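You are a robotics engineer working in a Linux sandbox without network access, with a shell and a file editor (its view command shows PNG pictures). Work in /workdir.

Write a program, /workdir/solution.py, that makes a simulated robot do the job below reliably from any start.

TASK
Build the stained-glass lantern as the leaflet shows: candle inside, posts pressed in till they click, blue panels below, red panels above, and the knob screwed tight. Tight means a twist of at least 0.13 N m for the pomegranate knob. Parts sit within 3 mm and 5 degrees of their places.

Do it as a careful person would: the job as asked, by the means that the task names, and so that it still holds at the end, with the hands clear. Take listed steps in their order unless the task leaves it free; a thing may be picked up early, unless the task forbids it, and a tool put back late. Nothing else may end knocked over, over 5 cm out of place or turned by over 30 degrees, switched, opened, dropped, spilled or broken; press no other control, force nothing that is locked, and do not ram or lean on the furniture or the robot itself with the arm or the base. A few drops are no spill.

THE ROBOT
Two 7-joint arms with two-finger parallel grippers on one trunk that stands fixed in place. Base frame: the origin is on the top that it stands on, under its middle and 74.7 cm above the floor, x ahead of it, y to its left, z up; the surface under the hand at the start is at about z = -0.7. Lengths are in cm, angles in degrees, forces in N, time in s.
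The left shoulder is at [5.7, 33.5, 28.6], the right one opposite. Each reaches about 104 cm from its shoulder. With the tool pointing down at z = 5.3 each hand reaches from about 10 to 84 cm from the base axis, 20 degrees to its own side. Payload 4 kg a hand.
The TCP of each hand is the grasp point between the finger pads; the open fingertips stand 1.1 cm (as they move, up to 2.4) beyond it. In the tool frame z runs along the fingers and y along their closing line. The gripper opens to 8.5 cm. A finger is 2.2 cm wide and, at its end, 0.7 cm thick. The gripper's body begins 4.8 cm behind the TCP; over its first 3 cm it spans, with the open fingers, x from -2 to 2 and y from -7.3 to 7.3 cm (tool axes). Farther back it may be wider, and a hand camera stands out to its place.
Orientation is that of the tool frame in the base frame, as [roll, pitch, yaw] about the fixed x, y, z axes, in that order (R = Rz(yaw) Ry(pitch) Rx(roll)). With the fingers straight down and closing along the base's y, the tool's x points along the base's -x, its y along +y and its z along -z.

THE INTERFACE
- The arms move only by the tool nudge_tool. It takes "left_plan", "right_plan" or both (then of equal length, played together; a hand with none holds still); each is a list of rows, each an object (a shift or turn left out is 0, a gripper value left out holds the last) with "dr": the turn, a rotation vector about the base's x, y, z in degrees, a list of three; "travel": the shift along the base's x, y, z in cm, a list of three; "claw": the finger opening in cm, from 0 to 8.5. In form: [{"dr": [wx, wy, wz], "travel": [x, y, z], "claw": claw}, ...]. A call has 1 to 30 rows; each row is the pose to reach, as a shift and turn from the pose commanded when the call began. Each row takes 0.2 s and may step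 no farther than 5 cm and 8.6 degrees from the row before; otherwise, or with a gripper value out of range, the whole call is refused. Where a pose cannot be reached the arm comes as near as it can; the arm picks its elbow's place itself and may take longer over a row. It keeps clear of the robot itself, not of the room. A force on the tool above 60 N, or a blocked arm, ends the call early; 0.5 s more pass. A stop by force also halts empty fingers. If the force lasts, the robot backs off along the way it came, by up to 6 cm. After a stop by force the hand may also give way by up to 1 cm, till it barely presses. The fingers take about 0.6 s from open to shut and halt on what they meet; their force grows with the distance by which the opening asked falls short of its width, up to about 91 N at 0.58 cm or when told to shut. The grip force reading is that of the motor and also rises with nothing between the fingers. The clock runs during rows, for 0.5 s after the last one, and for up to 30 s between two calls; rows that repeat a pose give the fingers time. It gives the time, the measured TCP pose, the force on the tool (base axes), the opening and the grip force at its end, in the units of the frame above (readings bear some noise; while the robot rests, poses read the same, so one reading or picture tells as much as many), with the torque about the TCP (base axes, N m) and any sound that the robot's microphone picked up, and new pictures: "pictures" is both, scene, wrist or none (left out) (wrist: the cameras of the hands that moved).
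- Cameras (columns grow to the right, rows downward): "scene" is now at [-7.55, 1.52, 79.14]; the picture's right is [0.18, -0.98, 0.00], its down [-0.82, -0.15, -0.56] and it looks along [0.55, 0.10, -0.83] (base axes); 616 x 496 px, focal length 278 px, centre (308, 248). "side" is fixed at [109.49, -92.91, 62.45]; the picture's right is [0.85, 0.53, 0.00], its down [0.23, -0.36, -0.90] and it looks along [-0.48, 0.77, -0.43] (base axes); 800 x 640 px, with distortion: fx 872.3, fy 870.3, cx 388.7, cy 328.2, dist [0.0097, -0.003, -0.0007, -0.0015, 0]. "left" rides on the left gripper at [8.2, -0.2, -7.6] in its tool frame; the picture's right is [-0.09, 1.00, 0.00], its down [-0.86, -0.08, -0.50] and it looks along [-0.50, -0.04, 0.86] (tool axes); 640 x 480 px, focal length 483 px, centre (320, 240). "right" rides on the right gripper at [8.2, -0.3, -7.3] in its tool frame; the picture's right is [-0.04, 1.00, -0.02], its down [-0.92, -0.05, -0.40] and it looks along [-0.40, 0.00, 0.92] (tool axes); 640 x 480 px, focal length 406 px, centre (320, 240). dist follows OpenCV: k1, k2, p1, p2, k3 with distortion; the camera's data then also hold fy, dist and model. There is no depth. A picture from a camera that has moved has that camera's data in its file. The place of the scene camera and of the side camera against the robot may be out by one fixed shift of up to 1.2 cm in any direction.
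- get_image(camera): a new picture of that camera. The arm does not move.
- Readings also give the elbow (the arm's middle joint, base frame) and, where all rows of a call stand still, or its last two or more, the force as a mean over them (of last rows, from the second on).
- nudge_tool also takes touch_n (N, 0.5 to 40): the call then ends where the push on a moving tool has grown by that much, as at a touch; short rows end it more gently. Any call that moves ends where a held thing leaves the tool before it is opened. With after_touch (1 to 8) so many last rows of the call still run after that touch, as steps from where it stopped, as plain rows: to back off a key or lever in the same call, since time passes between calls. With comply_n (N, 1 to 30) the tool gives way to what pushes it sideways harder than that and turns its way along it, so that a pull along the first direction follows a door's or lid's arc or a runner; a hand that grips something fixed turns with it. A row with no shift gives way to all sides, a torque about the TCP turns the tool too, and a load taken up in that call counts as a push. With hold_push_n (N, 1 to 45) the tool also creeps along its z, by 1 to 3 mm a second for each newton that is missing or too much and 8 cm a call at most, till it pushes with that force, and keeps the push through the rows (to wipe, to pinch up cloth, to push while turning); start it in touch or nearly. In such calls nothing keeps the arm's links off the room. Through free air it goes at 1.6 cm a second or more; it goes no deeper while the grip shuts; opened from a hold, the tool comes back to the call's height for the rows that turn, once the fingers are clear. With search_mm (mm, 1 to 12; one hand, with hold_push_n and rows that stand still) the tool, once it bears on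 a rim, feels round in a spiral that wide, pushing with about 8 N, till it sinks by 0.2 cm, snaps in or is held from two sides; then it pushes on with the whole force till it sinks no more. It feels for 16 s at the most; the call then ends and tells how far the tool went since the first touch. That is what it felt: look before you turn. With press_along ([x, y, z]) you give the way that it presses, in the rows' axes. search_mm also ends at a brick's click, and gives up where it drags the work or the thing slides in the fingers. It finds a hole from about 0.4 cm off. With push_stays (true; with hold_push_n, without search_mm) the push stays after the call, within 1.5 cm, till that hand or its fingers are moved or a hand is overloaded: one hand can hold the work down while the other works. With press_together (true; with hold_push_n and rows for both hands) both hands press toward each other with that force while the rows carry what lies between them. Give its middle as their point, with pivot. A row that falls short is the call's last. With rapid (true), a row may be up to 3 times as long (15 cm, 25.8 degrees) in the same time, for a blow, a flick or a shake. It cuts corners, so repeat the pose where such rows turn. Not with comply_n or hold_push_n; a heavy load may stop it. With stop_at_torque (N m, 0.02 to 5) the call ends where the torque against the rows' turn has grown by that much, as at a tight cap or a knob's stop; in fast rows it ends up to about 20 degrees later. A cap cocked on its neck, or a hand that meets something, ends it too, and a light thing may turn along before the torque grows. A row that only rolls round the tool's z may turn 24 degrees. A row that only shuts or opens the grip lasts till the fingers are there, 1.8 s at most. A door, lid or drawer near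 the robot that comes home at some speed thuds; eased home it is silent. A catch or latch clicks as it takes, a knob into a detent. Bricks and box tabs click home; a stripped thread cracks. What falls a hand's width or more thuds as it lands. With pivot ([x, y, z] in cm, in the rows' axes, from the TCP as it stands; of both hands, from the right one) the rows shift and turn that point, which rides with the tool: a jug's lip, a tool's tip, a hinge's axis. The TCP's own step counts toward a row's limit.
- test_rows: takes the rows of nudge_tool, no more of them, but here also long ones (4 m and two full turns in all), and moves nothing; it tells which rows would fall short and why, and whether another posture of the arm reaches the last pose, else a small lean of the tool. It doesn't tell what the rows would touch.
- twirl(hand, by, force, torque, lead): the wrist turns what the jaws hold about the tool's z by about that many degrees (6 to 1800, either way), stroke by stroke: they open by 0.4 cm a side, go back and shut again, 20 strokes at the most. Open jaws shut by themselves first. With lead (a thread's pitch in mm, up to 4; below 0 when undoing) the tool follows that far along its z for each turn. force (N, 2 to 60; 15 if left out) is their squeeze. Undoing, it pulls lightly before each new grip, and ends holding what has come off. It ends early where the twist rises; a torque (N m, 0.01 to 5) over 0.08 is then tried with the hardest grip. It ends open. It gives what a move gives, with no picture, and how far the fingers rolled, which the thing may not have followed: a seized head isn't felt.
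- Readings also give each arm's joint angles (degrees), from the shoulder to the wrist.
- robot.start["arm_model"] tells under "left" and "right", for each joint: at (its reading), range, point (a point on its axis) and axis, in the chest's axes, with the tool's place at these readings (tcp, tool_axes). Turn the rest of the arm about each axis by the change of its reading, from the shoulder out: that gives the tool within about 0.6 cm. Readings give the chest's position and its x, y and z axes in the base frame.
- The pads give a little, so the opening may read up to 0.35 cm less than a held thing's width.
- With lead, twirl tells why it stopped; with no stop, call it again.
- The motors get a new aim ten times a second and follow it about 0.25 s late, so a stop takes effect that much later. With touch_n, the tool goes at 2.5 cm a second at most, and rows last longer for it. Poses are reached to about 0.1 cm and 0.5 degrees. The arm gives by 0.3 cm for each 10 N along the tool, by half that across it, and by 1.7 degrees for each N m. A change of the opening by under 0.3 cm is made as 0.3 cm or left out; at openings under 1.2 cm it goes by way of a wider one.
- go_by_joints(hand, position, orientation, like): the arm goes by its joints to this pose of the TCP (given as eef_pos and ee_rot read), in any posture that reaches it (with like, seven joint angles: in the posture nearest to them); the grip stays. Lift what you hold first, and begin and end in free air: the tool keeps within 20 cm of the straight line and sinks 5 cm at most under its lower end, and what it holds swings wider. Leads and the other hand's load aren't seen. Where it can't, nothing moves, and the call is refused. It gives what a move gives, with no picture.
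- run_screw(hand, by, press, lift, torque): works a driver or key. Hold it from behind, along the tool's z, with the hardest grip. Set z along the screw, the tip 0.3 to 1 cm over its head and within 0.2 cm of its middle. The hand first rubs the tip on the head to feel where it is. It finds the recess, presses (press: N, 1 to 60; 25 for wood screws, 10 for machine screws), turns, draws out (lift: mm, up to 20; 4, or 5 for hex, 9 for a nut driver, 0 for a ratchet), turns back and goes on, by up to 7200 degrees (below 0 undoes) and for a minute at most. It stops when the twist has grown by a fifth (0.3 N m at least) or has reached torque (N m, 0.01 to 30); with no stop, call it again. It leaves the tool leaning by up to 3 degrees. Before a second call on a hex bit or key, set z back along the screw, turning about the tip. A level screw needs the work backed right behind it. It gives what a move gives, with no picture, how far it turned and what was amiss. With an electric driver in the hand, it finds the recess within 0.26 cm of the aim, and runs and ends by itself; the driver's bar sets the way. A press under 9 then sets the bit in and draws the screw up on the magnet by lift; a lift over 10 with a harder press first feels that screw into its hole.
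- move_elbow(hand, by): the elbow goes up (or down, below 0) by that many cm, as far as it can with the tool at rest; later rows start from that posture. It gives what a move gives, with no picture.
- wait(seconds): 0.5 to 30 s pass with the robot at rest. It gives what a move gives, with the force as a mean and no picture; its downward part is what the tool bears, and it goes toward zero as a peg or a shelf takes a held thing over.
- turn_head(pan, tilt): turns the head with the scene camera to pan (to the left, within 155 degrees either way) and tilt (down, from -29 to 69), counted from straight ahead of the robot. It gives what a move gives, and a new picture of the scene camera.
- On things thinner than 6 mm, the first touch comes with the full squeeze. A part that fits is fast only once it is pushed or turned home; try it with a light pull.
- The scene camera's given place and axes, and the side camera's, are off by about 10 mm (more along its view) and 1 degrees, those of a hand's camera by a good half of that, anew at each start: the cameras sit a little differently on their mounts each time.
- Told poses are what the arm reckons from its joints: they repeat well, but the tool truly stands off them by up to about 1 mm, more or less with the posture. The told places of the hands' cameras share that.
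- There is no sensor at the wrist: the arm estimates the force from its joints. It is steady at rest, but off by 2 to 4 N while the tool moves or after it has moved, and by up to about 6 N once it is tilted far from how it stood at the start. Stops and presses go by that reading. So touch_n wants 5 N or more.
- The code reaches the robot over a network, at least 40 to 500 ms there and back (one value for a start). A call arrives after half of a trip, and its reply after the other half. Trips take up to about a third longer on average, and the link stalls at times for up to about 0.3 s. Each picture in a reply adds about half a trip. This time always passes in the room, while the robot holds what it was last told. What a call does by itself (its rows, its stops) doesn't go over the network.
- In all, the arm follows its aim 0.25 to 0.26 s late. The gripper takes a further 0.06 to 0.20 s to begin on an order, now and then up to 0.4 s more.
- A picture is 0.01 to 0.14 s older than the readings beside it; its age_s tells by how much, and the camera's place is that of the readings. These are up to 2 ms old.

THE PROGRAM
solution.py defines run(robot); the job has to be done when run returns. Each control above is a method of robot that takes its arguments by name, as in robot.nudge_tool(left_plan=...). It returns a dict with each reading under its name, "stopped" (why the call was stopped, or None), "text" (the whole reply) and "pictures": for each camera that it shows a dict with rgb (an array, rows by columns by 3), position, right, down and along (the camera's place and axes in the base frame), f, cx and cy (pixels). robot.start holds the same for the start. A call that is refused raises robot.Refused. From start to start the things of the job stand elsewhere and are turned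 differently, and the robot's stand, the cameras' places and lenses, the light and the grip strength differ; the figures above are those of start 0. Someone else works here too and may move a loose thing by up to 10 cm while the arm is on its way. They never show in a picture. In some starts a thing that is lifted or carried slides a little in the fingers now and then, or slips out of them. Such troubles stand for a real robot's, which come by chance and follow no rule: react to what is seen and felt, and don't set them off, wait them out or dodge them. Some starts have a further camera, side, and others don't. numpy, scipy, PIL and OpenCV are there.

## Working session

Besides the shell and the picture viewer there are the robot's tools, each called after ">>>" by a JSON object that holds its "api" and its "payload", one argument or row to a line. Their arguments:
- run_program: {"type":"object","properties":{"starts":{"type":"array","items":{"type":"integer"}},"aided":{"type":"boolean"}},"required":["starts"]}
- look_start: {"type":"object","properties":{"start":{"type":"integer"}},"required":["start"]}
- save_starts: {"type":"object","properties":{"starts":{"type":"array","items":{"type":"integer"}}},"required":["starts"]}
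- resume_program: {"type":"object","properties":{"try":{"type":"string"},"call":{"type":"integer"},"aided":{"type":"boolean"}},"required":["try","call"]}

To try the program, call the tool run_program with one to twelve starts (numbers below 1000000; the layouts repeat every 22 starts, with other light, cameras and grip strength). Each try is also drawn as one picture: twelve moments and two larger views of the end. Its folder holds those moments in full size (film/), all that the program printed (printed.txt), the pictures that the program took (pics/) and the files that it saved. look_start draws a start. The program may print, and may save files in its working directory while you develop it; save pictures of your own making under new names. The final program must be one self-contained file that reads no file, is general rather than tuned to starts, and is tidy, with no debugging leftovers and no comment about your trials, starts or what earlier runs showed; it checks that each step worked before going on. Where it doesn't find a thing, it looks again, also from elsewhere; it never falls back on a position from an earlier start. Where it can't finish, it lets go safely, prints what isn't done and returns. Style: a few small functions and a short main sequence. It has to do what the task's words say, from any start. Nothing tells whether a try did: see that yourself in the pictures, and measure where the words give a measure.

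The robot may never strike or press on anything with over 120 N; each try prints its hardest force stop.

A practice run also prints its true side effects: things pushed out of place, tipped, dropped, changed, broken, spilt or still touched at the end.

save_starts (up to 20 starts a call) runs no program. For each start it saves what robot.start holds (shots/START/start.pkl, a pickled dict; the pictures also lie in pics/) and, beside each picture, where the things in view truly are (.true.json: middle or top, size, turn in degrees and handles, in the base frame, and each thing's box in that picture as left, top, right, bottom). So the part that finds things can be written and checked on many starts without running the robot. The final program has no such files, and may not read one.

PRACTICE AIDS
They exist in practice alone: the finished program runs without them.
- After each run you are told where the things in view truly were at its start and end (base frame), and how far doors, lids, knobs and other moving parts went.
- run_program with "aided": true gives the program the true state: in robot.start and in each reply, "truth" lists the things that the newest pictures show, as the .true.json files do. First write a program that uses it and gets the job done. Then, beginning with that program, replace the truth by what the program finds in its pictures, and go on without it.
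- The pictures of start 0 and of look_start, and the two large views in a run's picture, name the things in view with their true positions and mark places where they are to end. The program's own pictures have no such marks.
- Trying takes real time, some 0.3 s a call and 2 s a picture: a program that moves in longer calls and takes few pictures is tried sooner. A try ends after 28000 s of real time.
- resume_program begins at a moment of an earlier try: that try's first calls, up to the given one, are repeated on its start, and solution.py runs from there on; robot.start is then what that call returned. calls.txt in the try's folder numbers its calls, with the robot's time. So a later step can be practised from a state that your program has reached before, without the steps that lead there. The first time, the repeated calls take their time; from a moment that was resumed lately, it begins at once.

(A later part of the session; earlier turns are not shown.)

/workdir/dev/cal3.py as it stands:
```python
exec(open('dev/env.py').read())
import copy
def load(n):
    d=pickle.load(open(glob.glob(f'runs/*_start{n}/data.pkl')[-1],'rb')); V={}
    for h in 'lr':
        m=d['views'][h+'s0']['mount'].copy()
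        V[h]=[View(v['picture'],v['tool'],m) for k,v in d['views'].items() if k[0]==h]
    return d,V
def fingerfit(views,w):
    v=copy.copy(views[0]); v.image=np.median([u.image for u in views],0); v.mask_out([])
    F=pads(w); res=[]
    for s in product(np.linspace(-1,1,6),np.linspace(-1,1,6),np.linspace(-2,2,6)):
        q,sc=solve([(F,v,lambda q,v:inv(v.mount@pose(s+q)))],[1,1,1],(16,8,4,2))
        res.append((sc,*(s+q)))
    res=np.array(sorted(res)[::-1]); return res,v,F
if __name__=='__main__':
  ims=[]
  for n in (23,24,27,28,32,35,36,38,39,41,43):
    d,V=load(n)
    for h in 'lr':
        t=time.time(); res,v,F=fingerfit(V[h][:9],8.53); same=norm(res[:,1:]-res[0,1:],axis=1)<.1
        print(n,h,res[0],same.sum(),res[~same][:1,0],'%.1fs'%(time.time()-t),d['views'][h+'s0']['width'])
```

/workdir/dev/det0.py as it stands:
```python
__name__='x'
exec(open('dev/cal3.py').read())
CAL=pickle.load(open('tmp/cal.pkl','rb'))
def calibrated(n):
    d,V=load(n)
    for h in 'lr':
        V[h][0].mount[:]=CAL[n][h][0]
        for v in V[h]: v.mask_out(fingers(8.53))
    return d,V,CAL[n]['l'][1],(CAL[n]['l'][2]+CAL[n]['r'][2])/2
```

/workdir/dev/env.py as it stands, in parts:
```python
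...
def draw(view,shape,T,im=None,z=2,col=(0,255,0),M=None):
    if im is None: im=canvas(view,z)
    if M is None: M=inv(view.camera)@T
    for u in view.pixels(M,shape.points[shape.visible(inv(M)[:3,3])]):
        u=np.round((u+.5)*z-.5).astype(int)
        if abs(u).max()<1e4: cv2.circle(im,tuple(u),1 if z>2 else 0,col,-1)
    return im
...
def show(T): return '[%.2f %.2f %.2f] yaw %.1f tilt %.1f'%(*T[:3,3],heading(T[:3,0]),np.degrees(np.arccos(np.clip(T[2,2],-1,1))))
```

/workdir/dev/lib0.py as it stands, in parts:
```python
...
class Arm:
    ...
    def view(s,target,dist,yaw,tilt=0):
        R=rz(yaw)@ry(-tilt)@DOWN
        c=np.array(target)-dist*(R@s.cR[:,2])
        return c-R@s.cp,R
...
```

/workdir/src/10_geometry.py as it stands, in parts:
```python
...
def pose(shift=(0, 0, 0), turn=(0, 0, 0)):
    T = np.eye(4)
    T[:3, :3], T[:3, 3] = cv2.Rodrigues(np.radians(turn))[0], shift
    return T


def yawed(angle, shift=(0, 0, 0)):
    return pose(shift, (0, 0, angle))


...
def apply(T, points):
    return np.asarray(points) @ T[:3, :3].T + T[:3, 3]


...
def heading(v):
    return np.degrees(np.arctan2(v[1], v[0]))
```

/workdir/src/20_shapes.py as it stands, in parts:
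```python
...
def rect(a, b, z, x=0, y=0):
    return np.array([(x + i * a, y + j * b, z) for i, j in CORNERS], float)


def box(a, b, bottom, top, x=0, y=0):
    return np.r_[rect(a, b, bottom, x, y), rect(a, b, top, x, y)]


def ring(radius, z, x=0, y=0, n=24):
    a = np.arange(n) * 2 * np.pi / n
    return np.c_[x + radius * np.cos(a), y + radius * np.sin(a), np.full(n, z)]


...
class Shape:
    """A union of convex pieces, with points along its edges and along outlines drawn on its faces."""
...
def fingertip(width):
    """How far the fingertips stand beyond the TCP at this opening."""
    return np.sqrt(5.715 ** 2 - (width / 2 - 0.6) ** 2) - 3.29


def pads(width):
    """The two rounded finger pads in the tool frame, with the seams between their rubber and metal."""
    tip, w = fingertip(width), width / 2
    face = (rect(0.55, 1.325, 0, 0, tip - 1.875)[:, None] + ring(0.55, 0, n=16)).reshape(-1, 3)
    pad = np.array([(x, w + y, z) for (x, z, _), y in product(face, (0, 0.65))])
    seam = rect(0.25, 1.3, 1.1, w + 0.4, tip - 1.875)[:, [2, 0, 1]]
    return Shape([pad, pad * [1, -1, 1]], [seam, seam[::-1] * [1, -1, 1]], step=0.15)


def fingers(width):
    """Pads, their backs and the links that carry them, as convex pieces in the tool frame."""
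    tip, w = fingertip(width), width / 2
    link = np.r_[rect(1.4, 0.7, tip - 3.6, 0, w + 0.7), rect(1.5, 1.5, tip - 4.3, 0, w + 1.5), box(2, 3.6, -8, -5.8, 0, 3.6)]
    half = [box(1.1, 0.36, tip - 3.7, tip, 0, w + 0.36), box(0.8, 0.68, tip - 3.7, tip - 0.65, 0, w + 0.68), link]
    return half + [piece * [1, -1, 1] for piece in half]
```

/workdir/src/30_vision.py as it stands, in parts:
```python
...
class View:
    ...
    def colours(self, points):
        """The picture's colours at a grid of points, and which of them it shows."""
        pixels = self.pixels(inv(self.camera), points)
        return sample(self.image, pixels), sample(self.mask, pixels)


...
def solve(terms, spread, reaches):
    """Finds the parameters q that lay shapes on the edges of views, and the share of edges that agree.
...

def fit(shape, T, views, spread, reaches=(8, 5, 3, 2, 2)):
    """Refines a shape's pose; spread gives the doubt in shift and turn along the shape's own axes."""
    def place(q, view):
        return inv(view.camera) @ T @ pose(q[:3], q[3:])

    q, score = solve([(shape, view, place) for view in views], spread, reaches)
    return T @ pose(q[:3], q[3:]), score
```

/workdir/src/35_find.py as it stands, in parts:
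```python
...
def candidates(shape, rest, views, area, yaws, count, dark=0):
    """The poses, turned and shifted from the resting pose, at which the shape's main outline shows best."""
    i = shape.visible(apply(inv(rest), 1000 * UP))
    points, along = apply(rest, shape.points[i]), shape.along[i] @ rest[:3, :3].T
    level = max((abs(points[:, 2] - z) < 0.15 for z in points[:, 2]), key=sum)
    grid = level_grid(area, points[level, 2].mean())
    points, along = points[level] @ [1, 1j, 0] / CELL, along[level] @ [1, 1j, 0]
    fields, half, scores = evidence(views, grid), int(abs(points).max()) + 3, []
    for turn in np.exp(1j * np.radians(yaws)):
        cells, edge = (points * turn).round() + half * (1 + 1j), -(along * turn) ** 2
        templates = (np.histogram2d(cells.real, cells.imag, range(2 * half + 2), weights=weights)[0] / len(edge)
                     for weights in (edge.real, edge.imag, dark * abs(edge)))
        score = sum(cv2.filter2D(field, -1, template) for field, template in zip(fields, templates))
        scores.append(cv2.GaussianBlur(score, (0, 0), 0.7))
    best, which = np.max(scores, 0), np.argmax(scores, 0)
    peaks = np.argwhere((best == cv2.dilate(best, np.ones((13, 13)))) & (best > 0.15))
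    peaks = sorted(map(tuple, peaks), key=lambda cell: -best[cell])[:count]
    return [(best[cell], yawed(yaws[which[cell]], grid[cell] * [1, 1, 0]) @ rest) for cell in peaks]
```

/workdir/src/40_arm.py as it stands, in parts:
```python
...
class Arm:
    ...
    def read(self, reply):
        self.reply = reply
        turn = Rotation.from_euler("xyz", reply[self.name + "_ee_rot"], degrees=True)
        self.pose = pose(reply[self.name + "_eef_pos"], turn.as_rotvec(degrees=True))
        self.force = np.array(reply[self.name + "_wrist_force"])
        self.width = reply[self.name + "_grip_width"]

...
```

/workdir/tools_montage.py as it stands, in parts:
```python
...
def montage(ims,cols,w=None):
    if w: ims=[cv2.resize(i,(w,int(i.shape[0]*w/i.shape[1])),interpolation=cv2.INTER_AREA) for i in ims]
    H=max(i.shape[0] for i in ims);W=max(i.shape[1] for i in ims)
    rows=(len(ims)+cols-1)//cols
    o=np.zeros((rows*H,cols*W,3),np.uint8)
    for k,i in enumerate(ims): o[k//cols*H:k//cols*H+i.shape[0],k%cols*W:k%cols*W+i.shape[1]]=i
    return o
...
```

View /workdir/tmp/a.png

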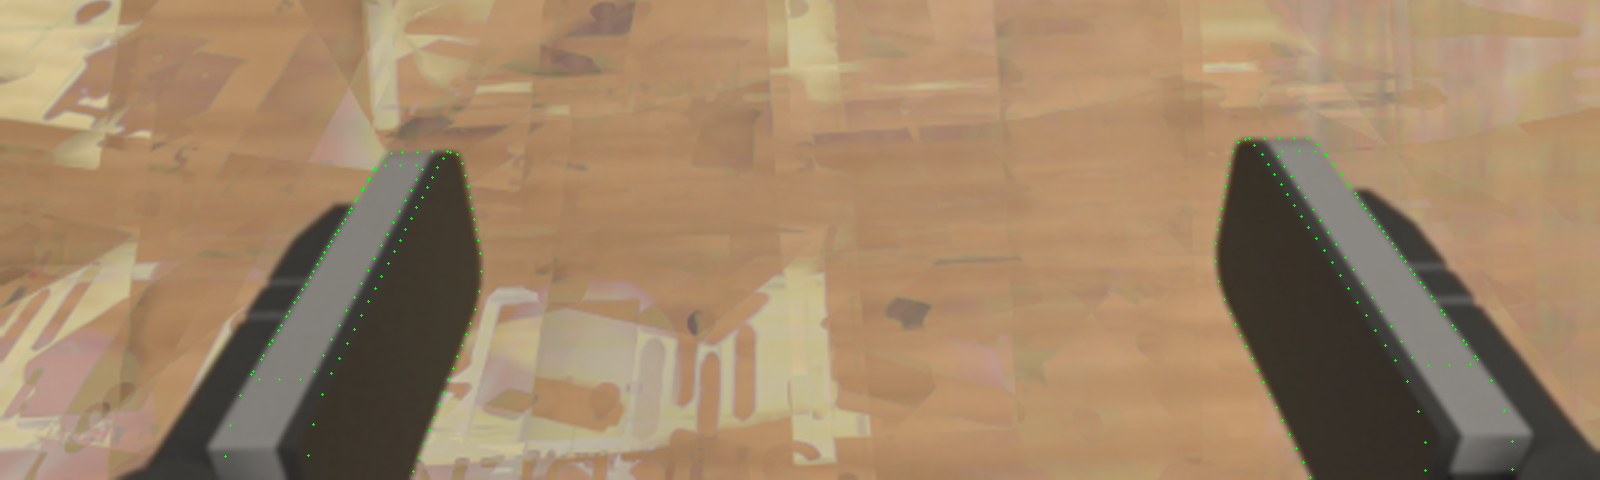

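```bash
cd /workdir && python3 - <<'E'
s=open('src/20_shapes.py').read()
a=s.index('def pads(width)'); b=s.index('def fingers(width)')
s=s[:a]+'''def pads(width):
    """The two rounded finger pads in the tool frame, with the seams between their rubber and metal."""
    tip, w = fingertip(width), width / 2
    face = [(0.8, tip - 4, 0), (1.1, tip - 3.7, 0), *ring(0.55, 0, 0.55, tip - 0.55, n=16)]
    pad = np.array([(s * x, w + y, z) for (x, z, _), s, y in product(face, (1, -1), (0, 0.65))])
    seam = rect(0.25, 1.6, 1.1, w + 0.4, tip - 2.1)[:, [2, 0, 1]]
    return Shape([pad, pad * [1, -1, 1]], [seam, seam[::-1] * [1, -1, 1]], step=0.15)


'''+s[b:]
open('src/20_shapes.py','w').write(s)
E
cat > dev/det3.py <<'E'
exec(open('dev/det0.py').read())
S=Shape([np.r_[rect(.03,19,.2,6.5),rect(.03,19,24,-6.5)]],step=1); ims=[]
for n in CAL:
    d,V,B,s=calibrated(n); V=V['l'][4:8]+V['r'][4:8]+V['r'][:2]; t=time.time(); res=[]
    for z in (-1,0,1):
      for sc,T in candidates(Shape([box(.03,19,23.9,24)]),pose((0,0,B[2,3]+z)),V,(0,45,-55,45),np.arange(-24,25,1.5),3):
        T=T@pose((6.5,0,-z))
        def place(q,v): return inv(v.camera)@T@yawed(q[2],(q[0]+6.5*q[3],q[1],0))@np.diag([1+q[3],1+q[4],1+z/24+q[5],1])
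        q,f=solve([(S,v,place) for v in V],(1,3,2,.2,.05,.03),(30,20,14,8,5,3,2,2))
        res.append((f,sc,T@yawed(q[2],(q[0]+6.5*q[3],q[1],0)),np.array([1+q[3],1+q[4],1+z/24+q[5]])))
    f,sc,T,k=max(res,key=lambda r:r[0]); print(n,'%.2f %.2f'%(f,sc),show(T),k*[13,38,24],'%.3f'%s)
    if len(ims)<6: ims+=[draw(v,S,T@np.diag([*k,1]),z=2.1) for v in (V[1],V[2],V[5])]
cv2.imwrite('tmp/a.png',montage(ims,3,600))
E
python3 dev/det3.py
```

```text
23 0.75 0.50 [30.31 -20.02 -0.41] yaw -3.0 tilt 0.0 [14.398 40.091 25.455] 1.030
24 0.16 0.40 [35.04 5.57 0.09] yaw 3.3 tilt 0.0 [14.404 33.645 21.78 ] 1.000
27 0.15 0.41 [38.22 1.41 -0.04] yaw 4.9 tilt 0.0 [17.037 34.765 25.599] 1.058
28 0.20 0.31 [42.06 -15.77 -0.80] yaw 9.0 tilt 0.0 [16.562 41.542 21.865] 1.000
32 0.20 0.44 [37.63 6.49 -0.29] yaw 4.3 tilt 0.0 [14.197 37.086 18.434] 0.987
35 0.18 0.31 [40.85 -3.24 -0.93] yaw 9.7 tilt 0.0 [15.919 38.601 24.269] 0.999
36 0.15 0.33 [44.02 -6.79 -0.82] yaw -1.7 tilt 0.0 [10.588 38.431 24.429] 0.990
38 0.20 0.34 [47.69 -23.37 -0.18] yaw -1.5 tilt 0.0 [13.004 38.697 23.331] 1.056
39 0.21 0.36 [35.84 7.72 -0.23] yaw 7.3 tilt 0.0 [13.57  42.136 17.338] 1.004
41 0.34 0.30 [47.89 -53.78 -0.83] yaw -1.8 tilt 0.0 [12.949 37.618 24.831] 1.024
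43 0.18 0.43 [36.10 4.58 -0.51] yaw 5.2 tilt 0.0 [11.375 35.944 31.618] 0.985
```

View /workdir/tmp/a.png

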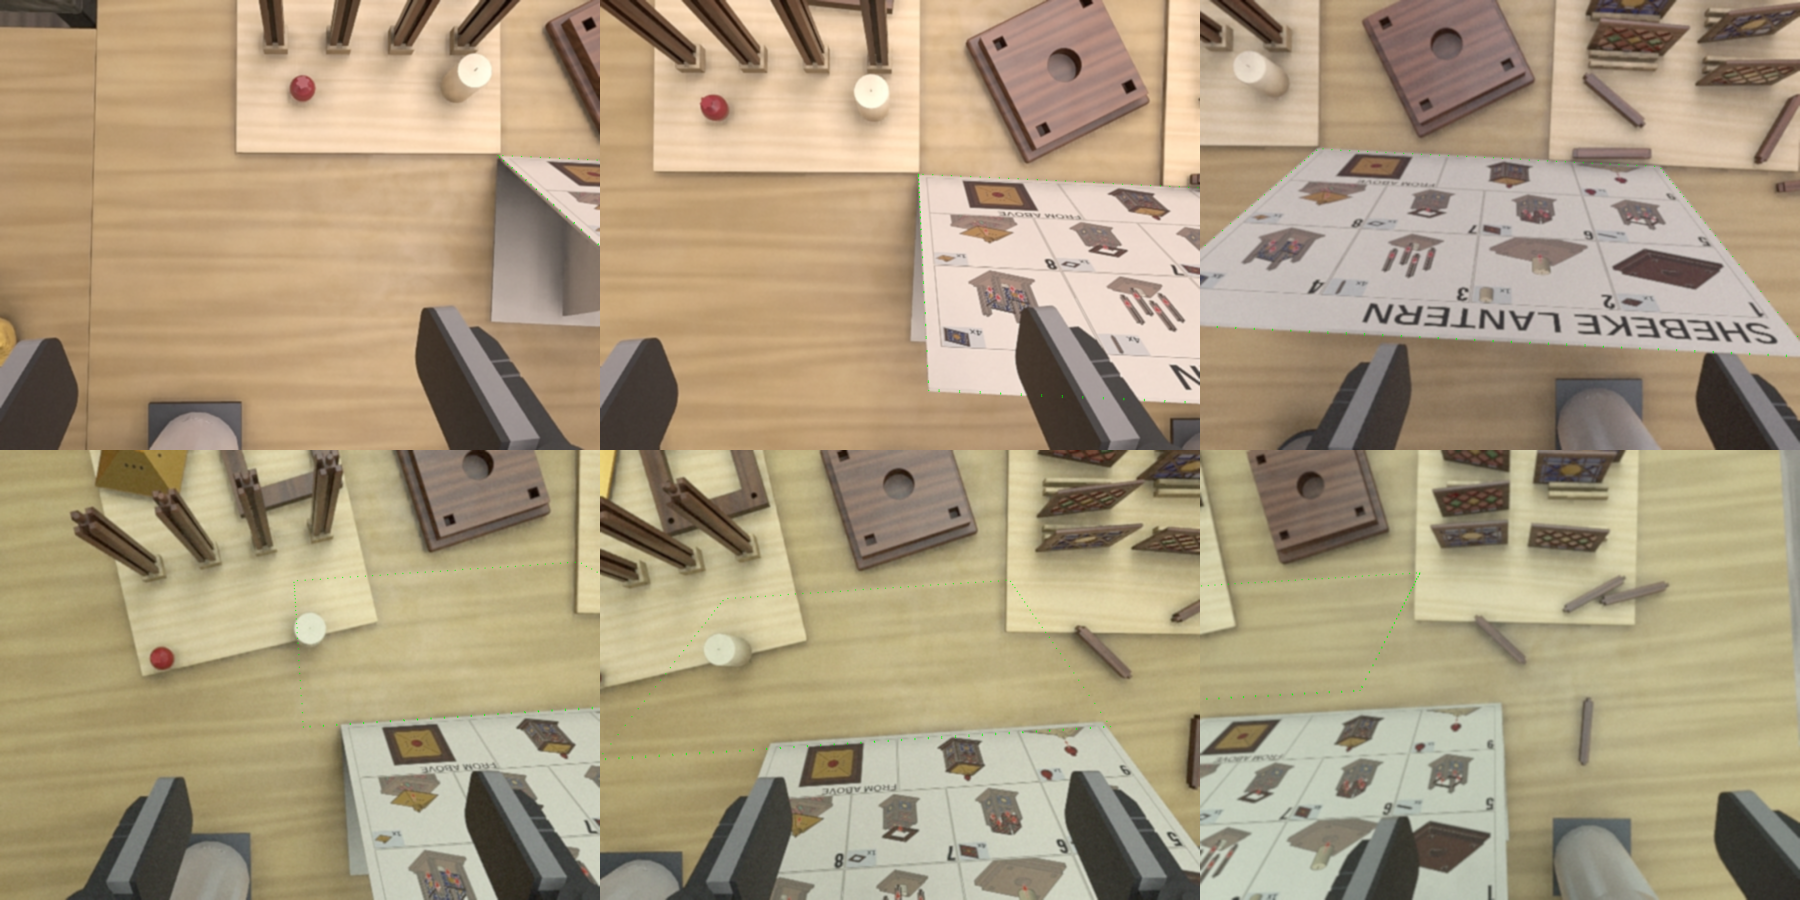

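```bash
cd /workdir && cat > dev/det3.py <<'E'
exec(open('dev/det0.py').read())
S=Shape([np.r_[rect(.1,20,.2,7.1),rect(0,20,25.4,-7.2)]],step=1); ims=[]
for n in CAL:
    d,V,B,s=calibrated(n); V=V['l'][4:8]+V['r'][4:8]+V['r'][:2]; t=time.time(); res=[]
    for sc,T in candidates(S,pose((0,0,B[2,3])),V,(0,50,-55,45),np.arange(-24,25,1),10):
        F,f=fit(S,T,V,(.5,3,0,0,0,1),(30,20,12,8,5,3,2)); res.append((f,sc,F,T))
    i=np.argmax([r[0] for r in res]); f,sc,T,T0=res[i]
    def place(q,v): return inv(v.camera)@T@yawed(q[2],(q[0]+6.5*q[3],q[1],0))@np.diag([1+q[3],1+q[4],1+q[5],1])
    q,f2=solve([(S,v,place) for v in V],(1,3,2,.05,.05,.03),(14,8,5,3,2,2))
    print(n,i,'%.2f %.2f'%(f,sc),show(T),(T-T0)[:2,3],(1+q[3:])*[14.4,40,25.4],'%.2f %.3f %.1fs'%(f2,s,time.time()-t),np.sort([r[0] for r in res])[-2:-4:-1])
E
python3 dev/det3.py
```

```text
23 8 0.68 0.46 [30.32 -19.99 -0.41] yaw -3.0 tilt 0.0 [ 0.021 -0.24 ] [14.414 40.088 25.527] 0.75 1.030 2.3s [0.187 0.18 ]
24 9 0.18 0.34 [43.56 8.09 0.09] yaw 3.1 tilt 0.0 [-0.094  0.245] [14.209 40.19  25.654] 0.19 1.000 2.3s [0.171 0.116]
27 8 0.19 0.37 [45.30 -10.15 -0.04] yaw 0.7 tilt 0.0 [ 0.002 -1.054] [14.369 39.747 25.936] 0.19 1.058 2.3s [0.168 0.152]
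28 9 0.17 0.29 [49.03 -1.41 -0.80] yaw -5.3 tilt 0.0 [0.283 1.091] [14.507 40.236 24.724] 0.18 1.000 2.3s [0.152 0.15 ]
32 9 0.15 0.40 [36.92 16.00 -0.29] yaw 5.1 tilt 0.0 [-0.284  2.754] [14.234 38.888 25.943] 0.16 0.987 2.2s [0.144 0.14 ]
35 9 0.17 0.29 [43.02 -10.48 -0.93] yaw 10.2 tilt 0.0 [0.721 1.17 ] [14.282 40.071 25.449] 0.18 0.999 2.2s [0.147 0.137]
36 7 0.10 0.33 [38.47 -4.43 -0.82] yaw -1.7 tilt 0.0 [-0.379  1.973] [14.101 38.929 25.043] 0.11 0.990 2.2s [0.101 0.101]
38 6 0.17 0.33 [39.84 3.55 -0.18] yaw 5.6 tilt 0.0 [0.541 0.353] [13.919 40.522 25.435] 0.19 1.056 2.1s [0.155 0.152]
39 4 0.15 0.33 [36.79 7.34 -0.23] yaw 2.9 tilt 0.0 [-0.112  1.136] [14.614 40.798 25.683] 0.16 1.004 2.1s [0.149 0.145]
41 8 0.16 0.29 [48.28 -48.04 -0.83] yaw -2.9 tilt 0.0 [-0.621 -1.439] [13.634 38.43  24.705] 0.21 1.024 2.2s [0.152 0.149]
43 3 0.14 0.41 [37.19 3.41 -0.51] yaw 6.5 tilt 0.0 [-0.164  0.059] [14.594 39.176 25.224] 0.14 0.985 2.2s [0.129 0.123]
```

```bash
cd /workdir && sed -i 's/for z in points\[:, 2\]), key=sum)/for z in sorted(points[:, 2])), key=sum)/' src/35_find.py && python3 dev/det3.py
```

```text
23 7 0.68 0.69 [30.32 -19.99 -0.41] yaw -3.0 tilt 0.0 [-0.129 -1.89 ] [14.414 40.088 25.527] 0.75 1.030 2.1s [0.507 0.466]
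24 1 0.60 0.73 [18.08 -1.92 0.09] yaw 3.2 tilt 0.0 [ 0.08  -1.222] [14.417 38.976 25.424] 0.70 1.000 2.2s [0.599 0.599]
27 0 0.66 0.79 [20.68 -3.72 -0.04] yaw 2.6 tilt 0.0 [-0.024  0.126] [14.448 39.615 25.555] 0.74 1.058 2.2s [0.269 0.263]
28 0 0.50 0.71 [26.51 -20.20 -0.80] yaw 8.9 tilt 0.0 [-0.19   1.048] [14.317 40.476 26.091] 0.64 1.000 2.2s [0.248 0.248]
32 2 0.63 0.74 [23.06 3.88 -0.29] yaw 4.3 tilt 0.0 [-0.193  2.181] [14.177 41.231 25.714] 0.73 0.987 2.3s [0.627 0.561]
35 0 0.68 0.80 [24.09 6.97 -0.93] yaw 12.4 tilt 0.0 [-0.059  0.169] [13.968 38.97  24.816] 0.78 0.999 2.2s [0.295 0.275]
36 0 0.72 0.81 [24.15 7.41 -0.82] yaw -0.4 tilt 0.0 [ 0.001 -0.137] [14.347 40.098 25.474] 0.77 0.990 2.3s [0.241 0.238]
38 0 0.71 0.81 [18.16 -1.91 -0.18] yaw 3.3 tilt 0.0 [ 0.006 -0.158] [14.273 40.072 25.815] 0.76 1.056 2.1s [0.466 0.338]
39 0 0.64 0.72 [20.62 8.18 -0.23] yaw 7.9 tilt 0.0 [-0.233  1.532] [14.37  38.925 25.76 ] 0.76 1.004 2.1s [0.257 0.239]
41 0 0.47 0.72 [23.49 -4.75 -0.83] yaw 12.7 tilt 0.0 [-0.061 -0.154] [14.502 40.468 25.831] 0.69 1.024 2.1s [0.384 0.259]
43 0 0.67 0.75 [21.84 -4.16 -0.51] yaw 6.6 tilt 0.0 [-0.057  0.286] [14.343 40.046 25.781] 0.71 0.985 2.1s [0.45  0.445]
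```

```bash
cd /workdir && python3 - <<'E'
s=open('src/30_vision.py').read()
a=s.index('def fit(')
s=s[:a]+'''def fit(shape, T, views, spread, reaches=(8, 5, 3, 2, 2)):
    """Refines a shape's pose. Spread is the doubt in shift, turn and (if given) size, along its own axes."""
    def moved(q):
        return T @ pose(q[:3], q[3:6]) @ np.diag(1 + np.pad(q[6:], (0, 10 - len(q))))

    q, score = solve([(shape, view, lambda q, view: inv(view.camera) @ moved(q)) for view in views], spread, reaches)
    return moved(q), score


'''
open('src/30_vision.py','w').write(s)
E
cat > dev/det4.py <<'E'
exec(open('dev/det0.py').read())
S=Shape([box(15.5,14,0,.75)],step=1); ims=[]
for n in CAL:
  d,VV,B,s=calibrated(n)
  for h in 'lr':
    V=VV[h][:9]; t=time.time(); res=[]
    for sc,T in candidates(S,pose((0,0,B[2,3])),V,(20,90,-15,65) if h=='l' else (20,90,-68,5),np.arange(-30,31,1.5),10):
        F,f=fit(S,T,V,(1,1,.2,0,0,1,.05,.05),(30,20,12,8,5,3,2)); res.append((f,sc,F,T))
    i=np.argmax([r[0] for r in res]); f,sc,T,T0=res[i]; k=norm(T[:3,:2],axis=0)
    print(n,h,i,'%.2f'%f,show(T)[:-9],k*[15.5,14],'%.2f s %.3f'%(T[2,3]-B[2,3]+.75,s),end=' | ' if h=='l' else '\n')
    if n in (23,28,36,38):
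        G=apply(yawed(heading(T[:3,0]),T[:3,3]),np.dstack([*np.mgrid[18:-18:-.08,18:-18:-.08],np.full((450,450),1.7)]))
        c,m=zip(*[v.colours(G) for v in V]); c=np.array(c); c[np.array(m)<.9]=np.nan
        ims.append(np.nan_to_num(np.nanmedian(c,0)).astype('u1')[:,:,::-1].copy())
cv2.imwrite('tmp/a.png',montage(ims,4))
E
python3 dev/det4.py 2>&1 | grep -v -i warn
```

```text
23 l 7 0.69 [54.33 13.95 -0.56] yaw -0.4 [15.496 14.539] 0.60 s 1.030 | 23 r 0 0.76 [52.05 -42.68 -0.65] yaw -2.7 [15.532 14.566] 0.52 s 1.030
24 l 0 0.74 [47.99 30.12 -0.03] yaw 12.7 [15.059 14.132] 0.63 s 1.000 | 24 r 0 0.75 [51.77 -24.63 0.01] yaw -1.2 [15.044 14.096] 0.67 s 1.000
27 l 0 0.65 [49.85 23.47 -0.02] yaw -8.1 [15.871 14.854] 0.77 s 1.058 | 27 r 6 0.68 [50.46 -35.89 -0.18] yaw 3.4 [15.923 14.959] 0.61 s 1.058
28 l 0 0.72 [53.57 19.12 -0.85] yaw -8.0 [15.041 14.096] 0.70 s 1.000 | 28 r 0 0.76 [56.93 -36.86 -0.87] yaw -10.3 [15.062 14.116] 0.69 s 1.000
32 l 1 0.63 [54.48 28.43 -0.35] yaw -3.5 [14.814 13.889] 0.69 s 0.987 | 32 r 1 0.80 [59.78 -26.04 -0.30] yaw -11.4 [14.82  13.872] 0.73 s 0.987
35 l 0 0.69 [56.07 31.64 -1.11] yaw 5.7 [15.049 14.106] 0.57 s 0.999 | 35 r 0 0.73 [60.81 -27.03 -1.02] yaw 4.5 [14.423 14.077] 0.66 s 0.999
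36 l 0 0.76 [54.55 30.21 -1.00] yaw 26.1 [14.938 14.014] 0.57 s 0.990 | 36 r 0 0.74 [60.73 -27.95 -0.89] yaw 6.5 [14.895 13.971] 0.68 s 0.990
38 l 0 0.76 [44.40 36.42 -0.26] yaw 6.9 [15.905 14.915] 0.66 s 1.056 | 38 r 1 0.78 [52.56 -19.49 -0.10] yaw 2.7 [15.869 14.864] 0.82 s 1.056
39 l 4 0.74 [46.44 28.84 -0.29] yaw 16.3 [15.086 14.143] 0.69 s 1.004 | 39 r 0 0.75 [55.61 -27.61 -0.30] yaw -5.7 [15.096 14.14 ] 0.67 s 1.004
41 l 0 0.63 [56.54 11.56 -0.87] yaw -3.0 [15.367 14.431] 0.71 s 1.024 | 41 r 0 0.76 [52.67 -44.36 -1.00] yaw -2.3 [15.392 14.448] 0.59 s 1.024
43 l 0 0.72 [57.90 17.66 -0.62] yaw -7.7 [14.832 13.905] 0.64 s 0.985 | 43 r 0 0.82 [52.59 -39.18 -0.68] yaw -5.0 [14.831 13.908] 0.58 s 0.985
```

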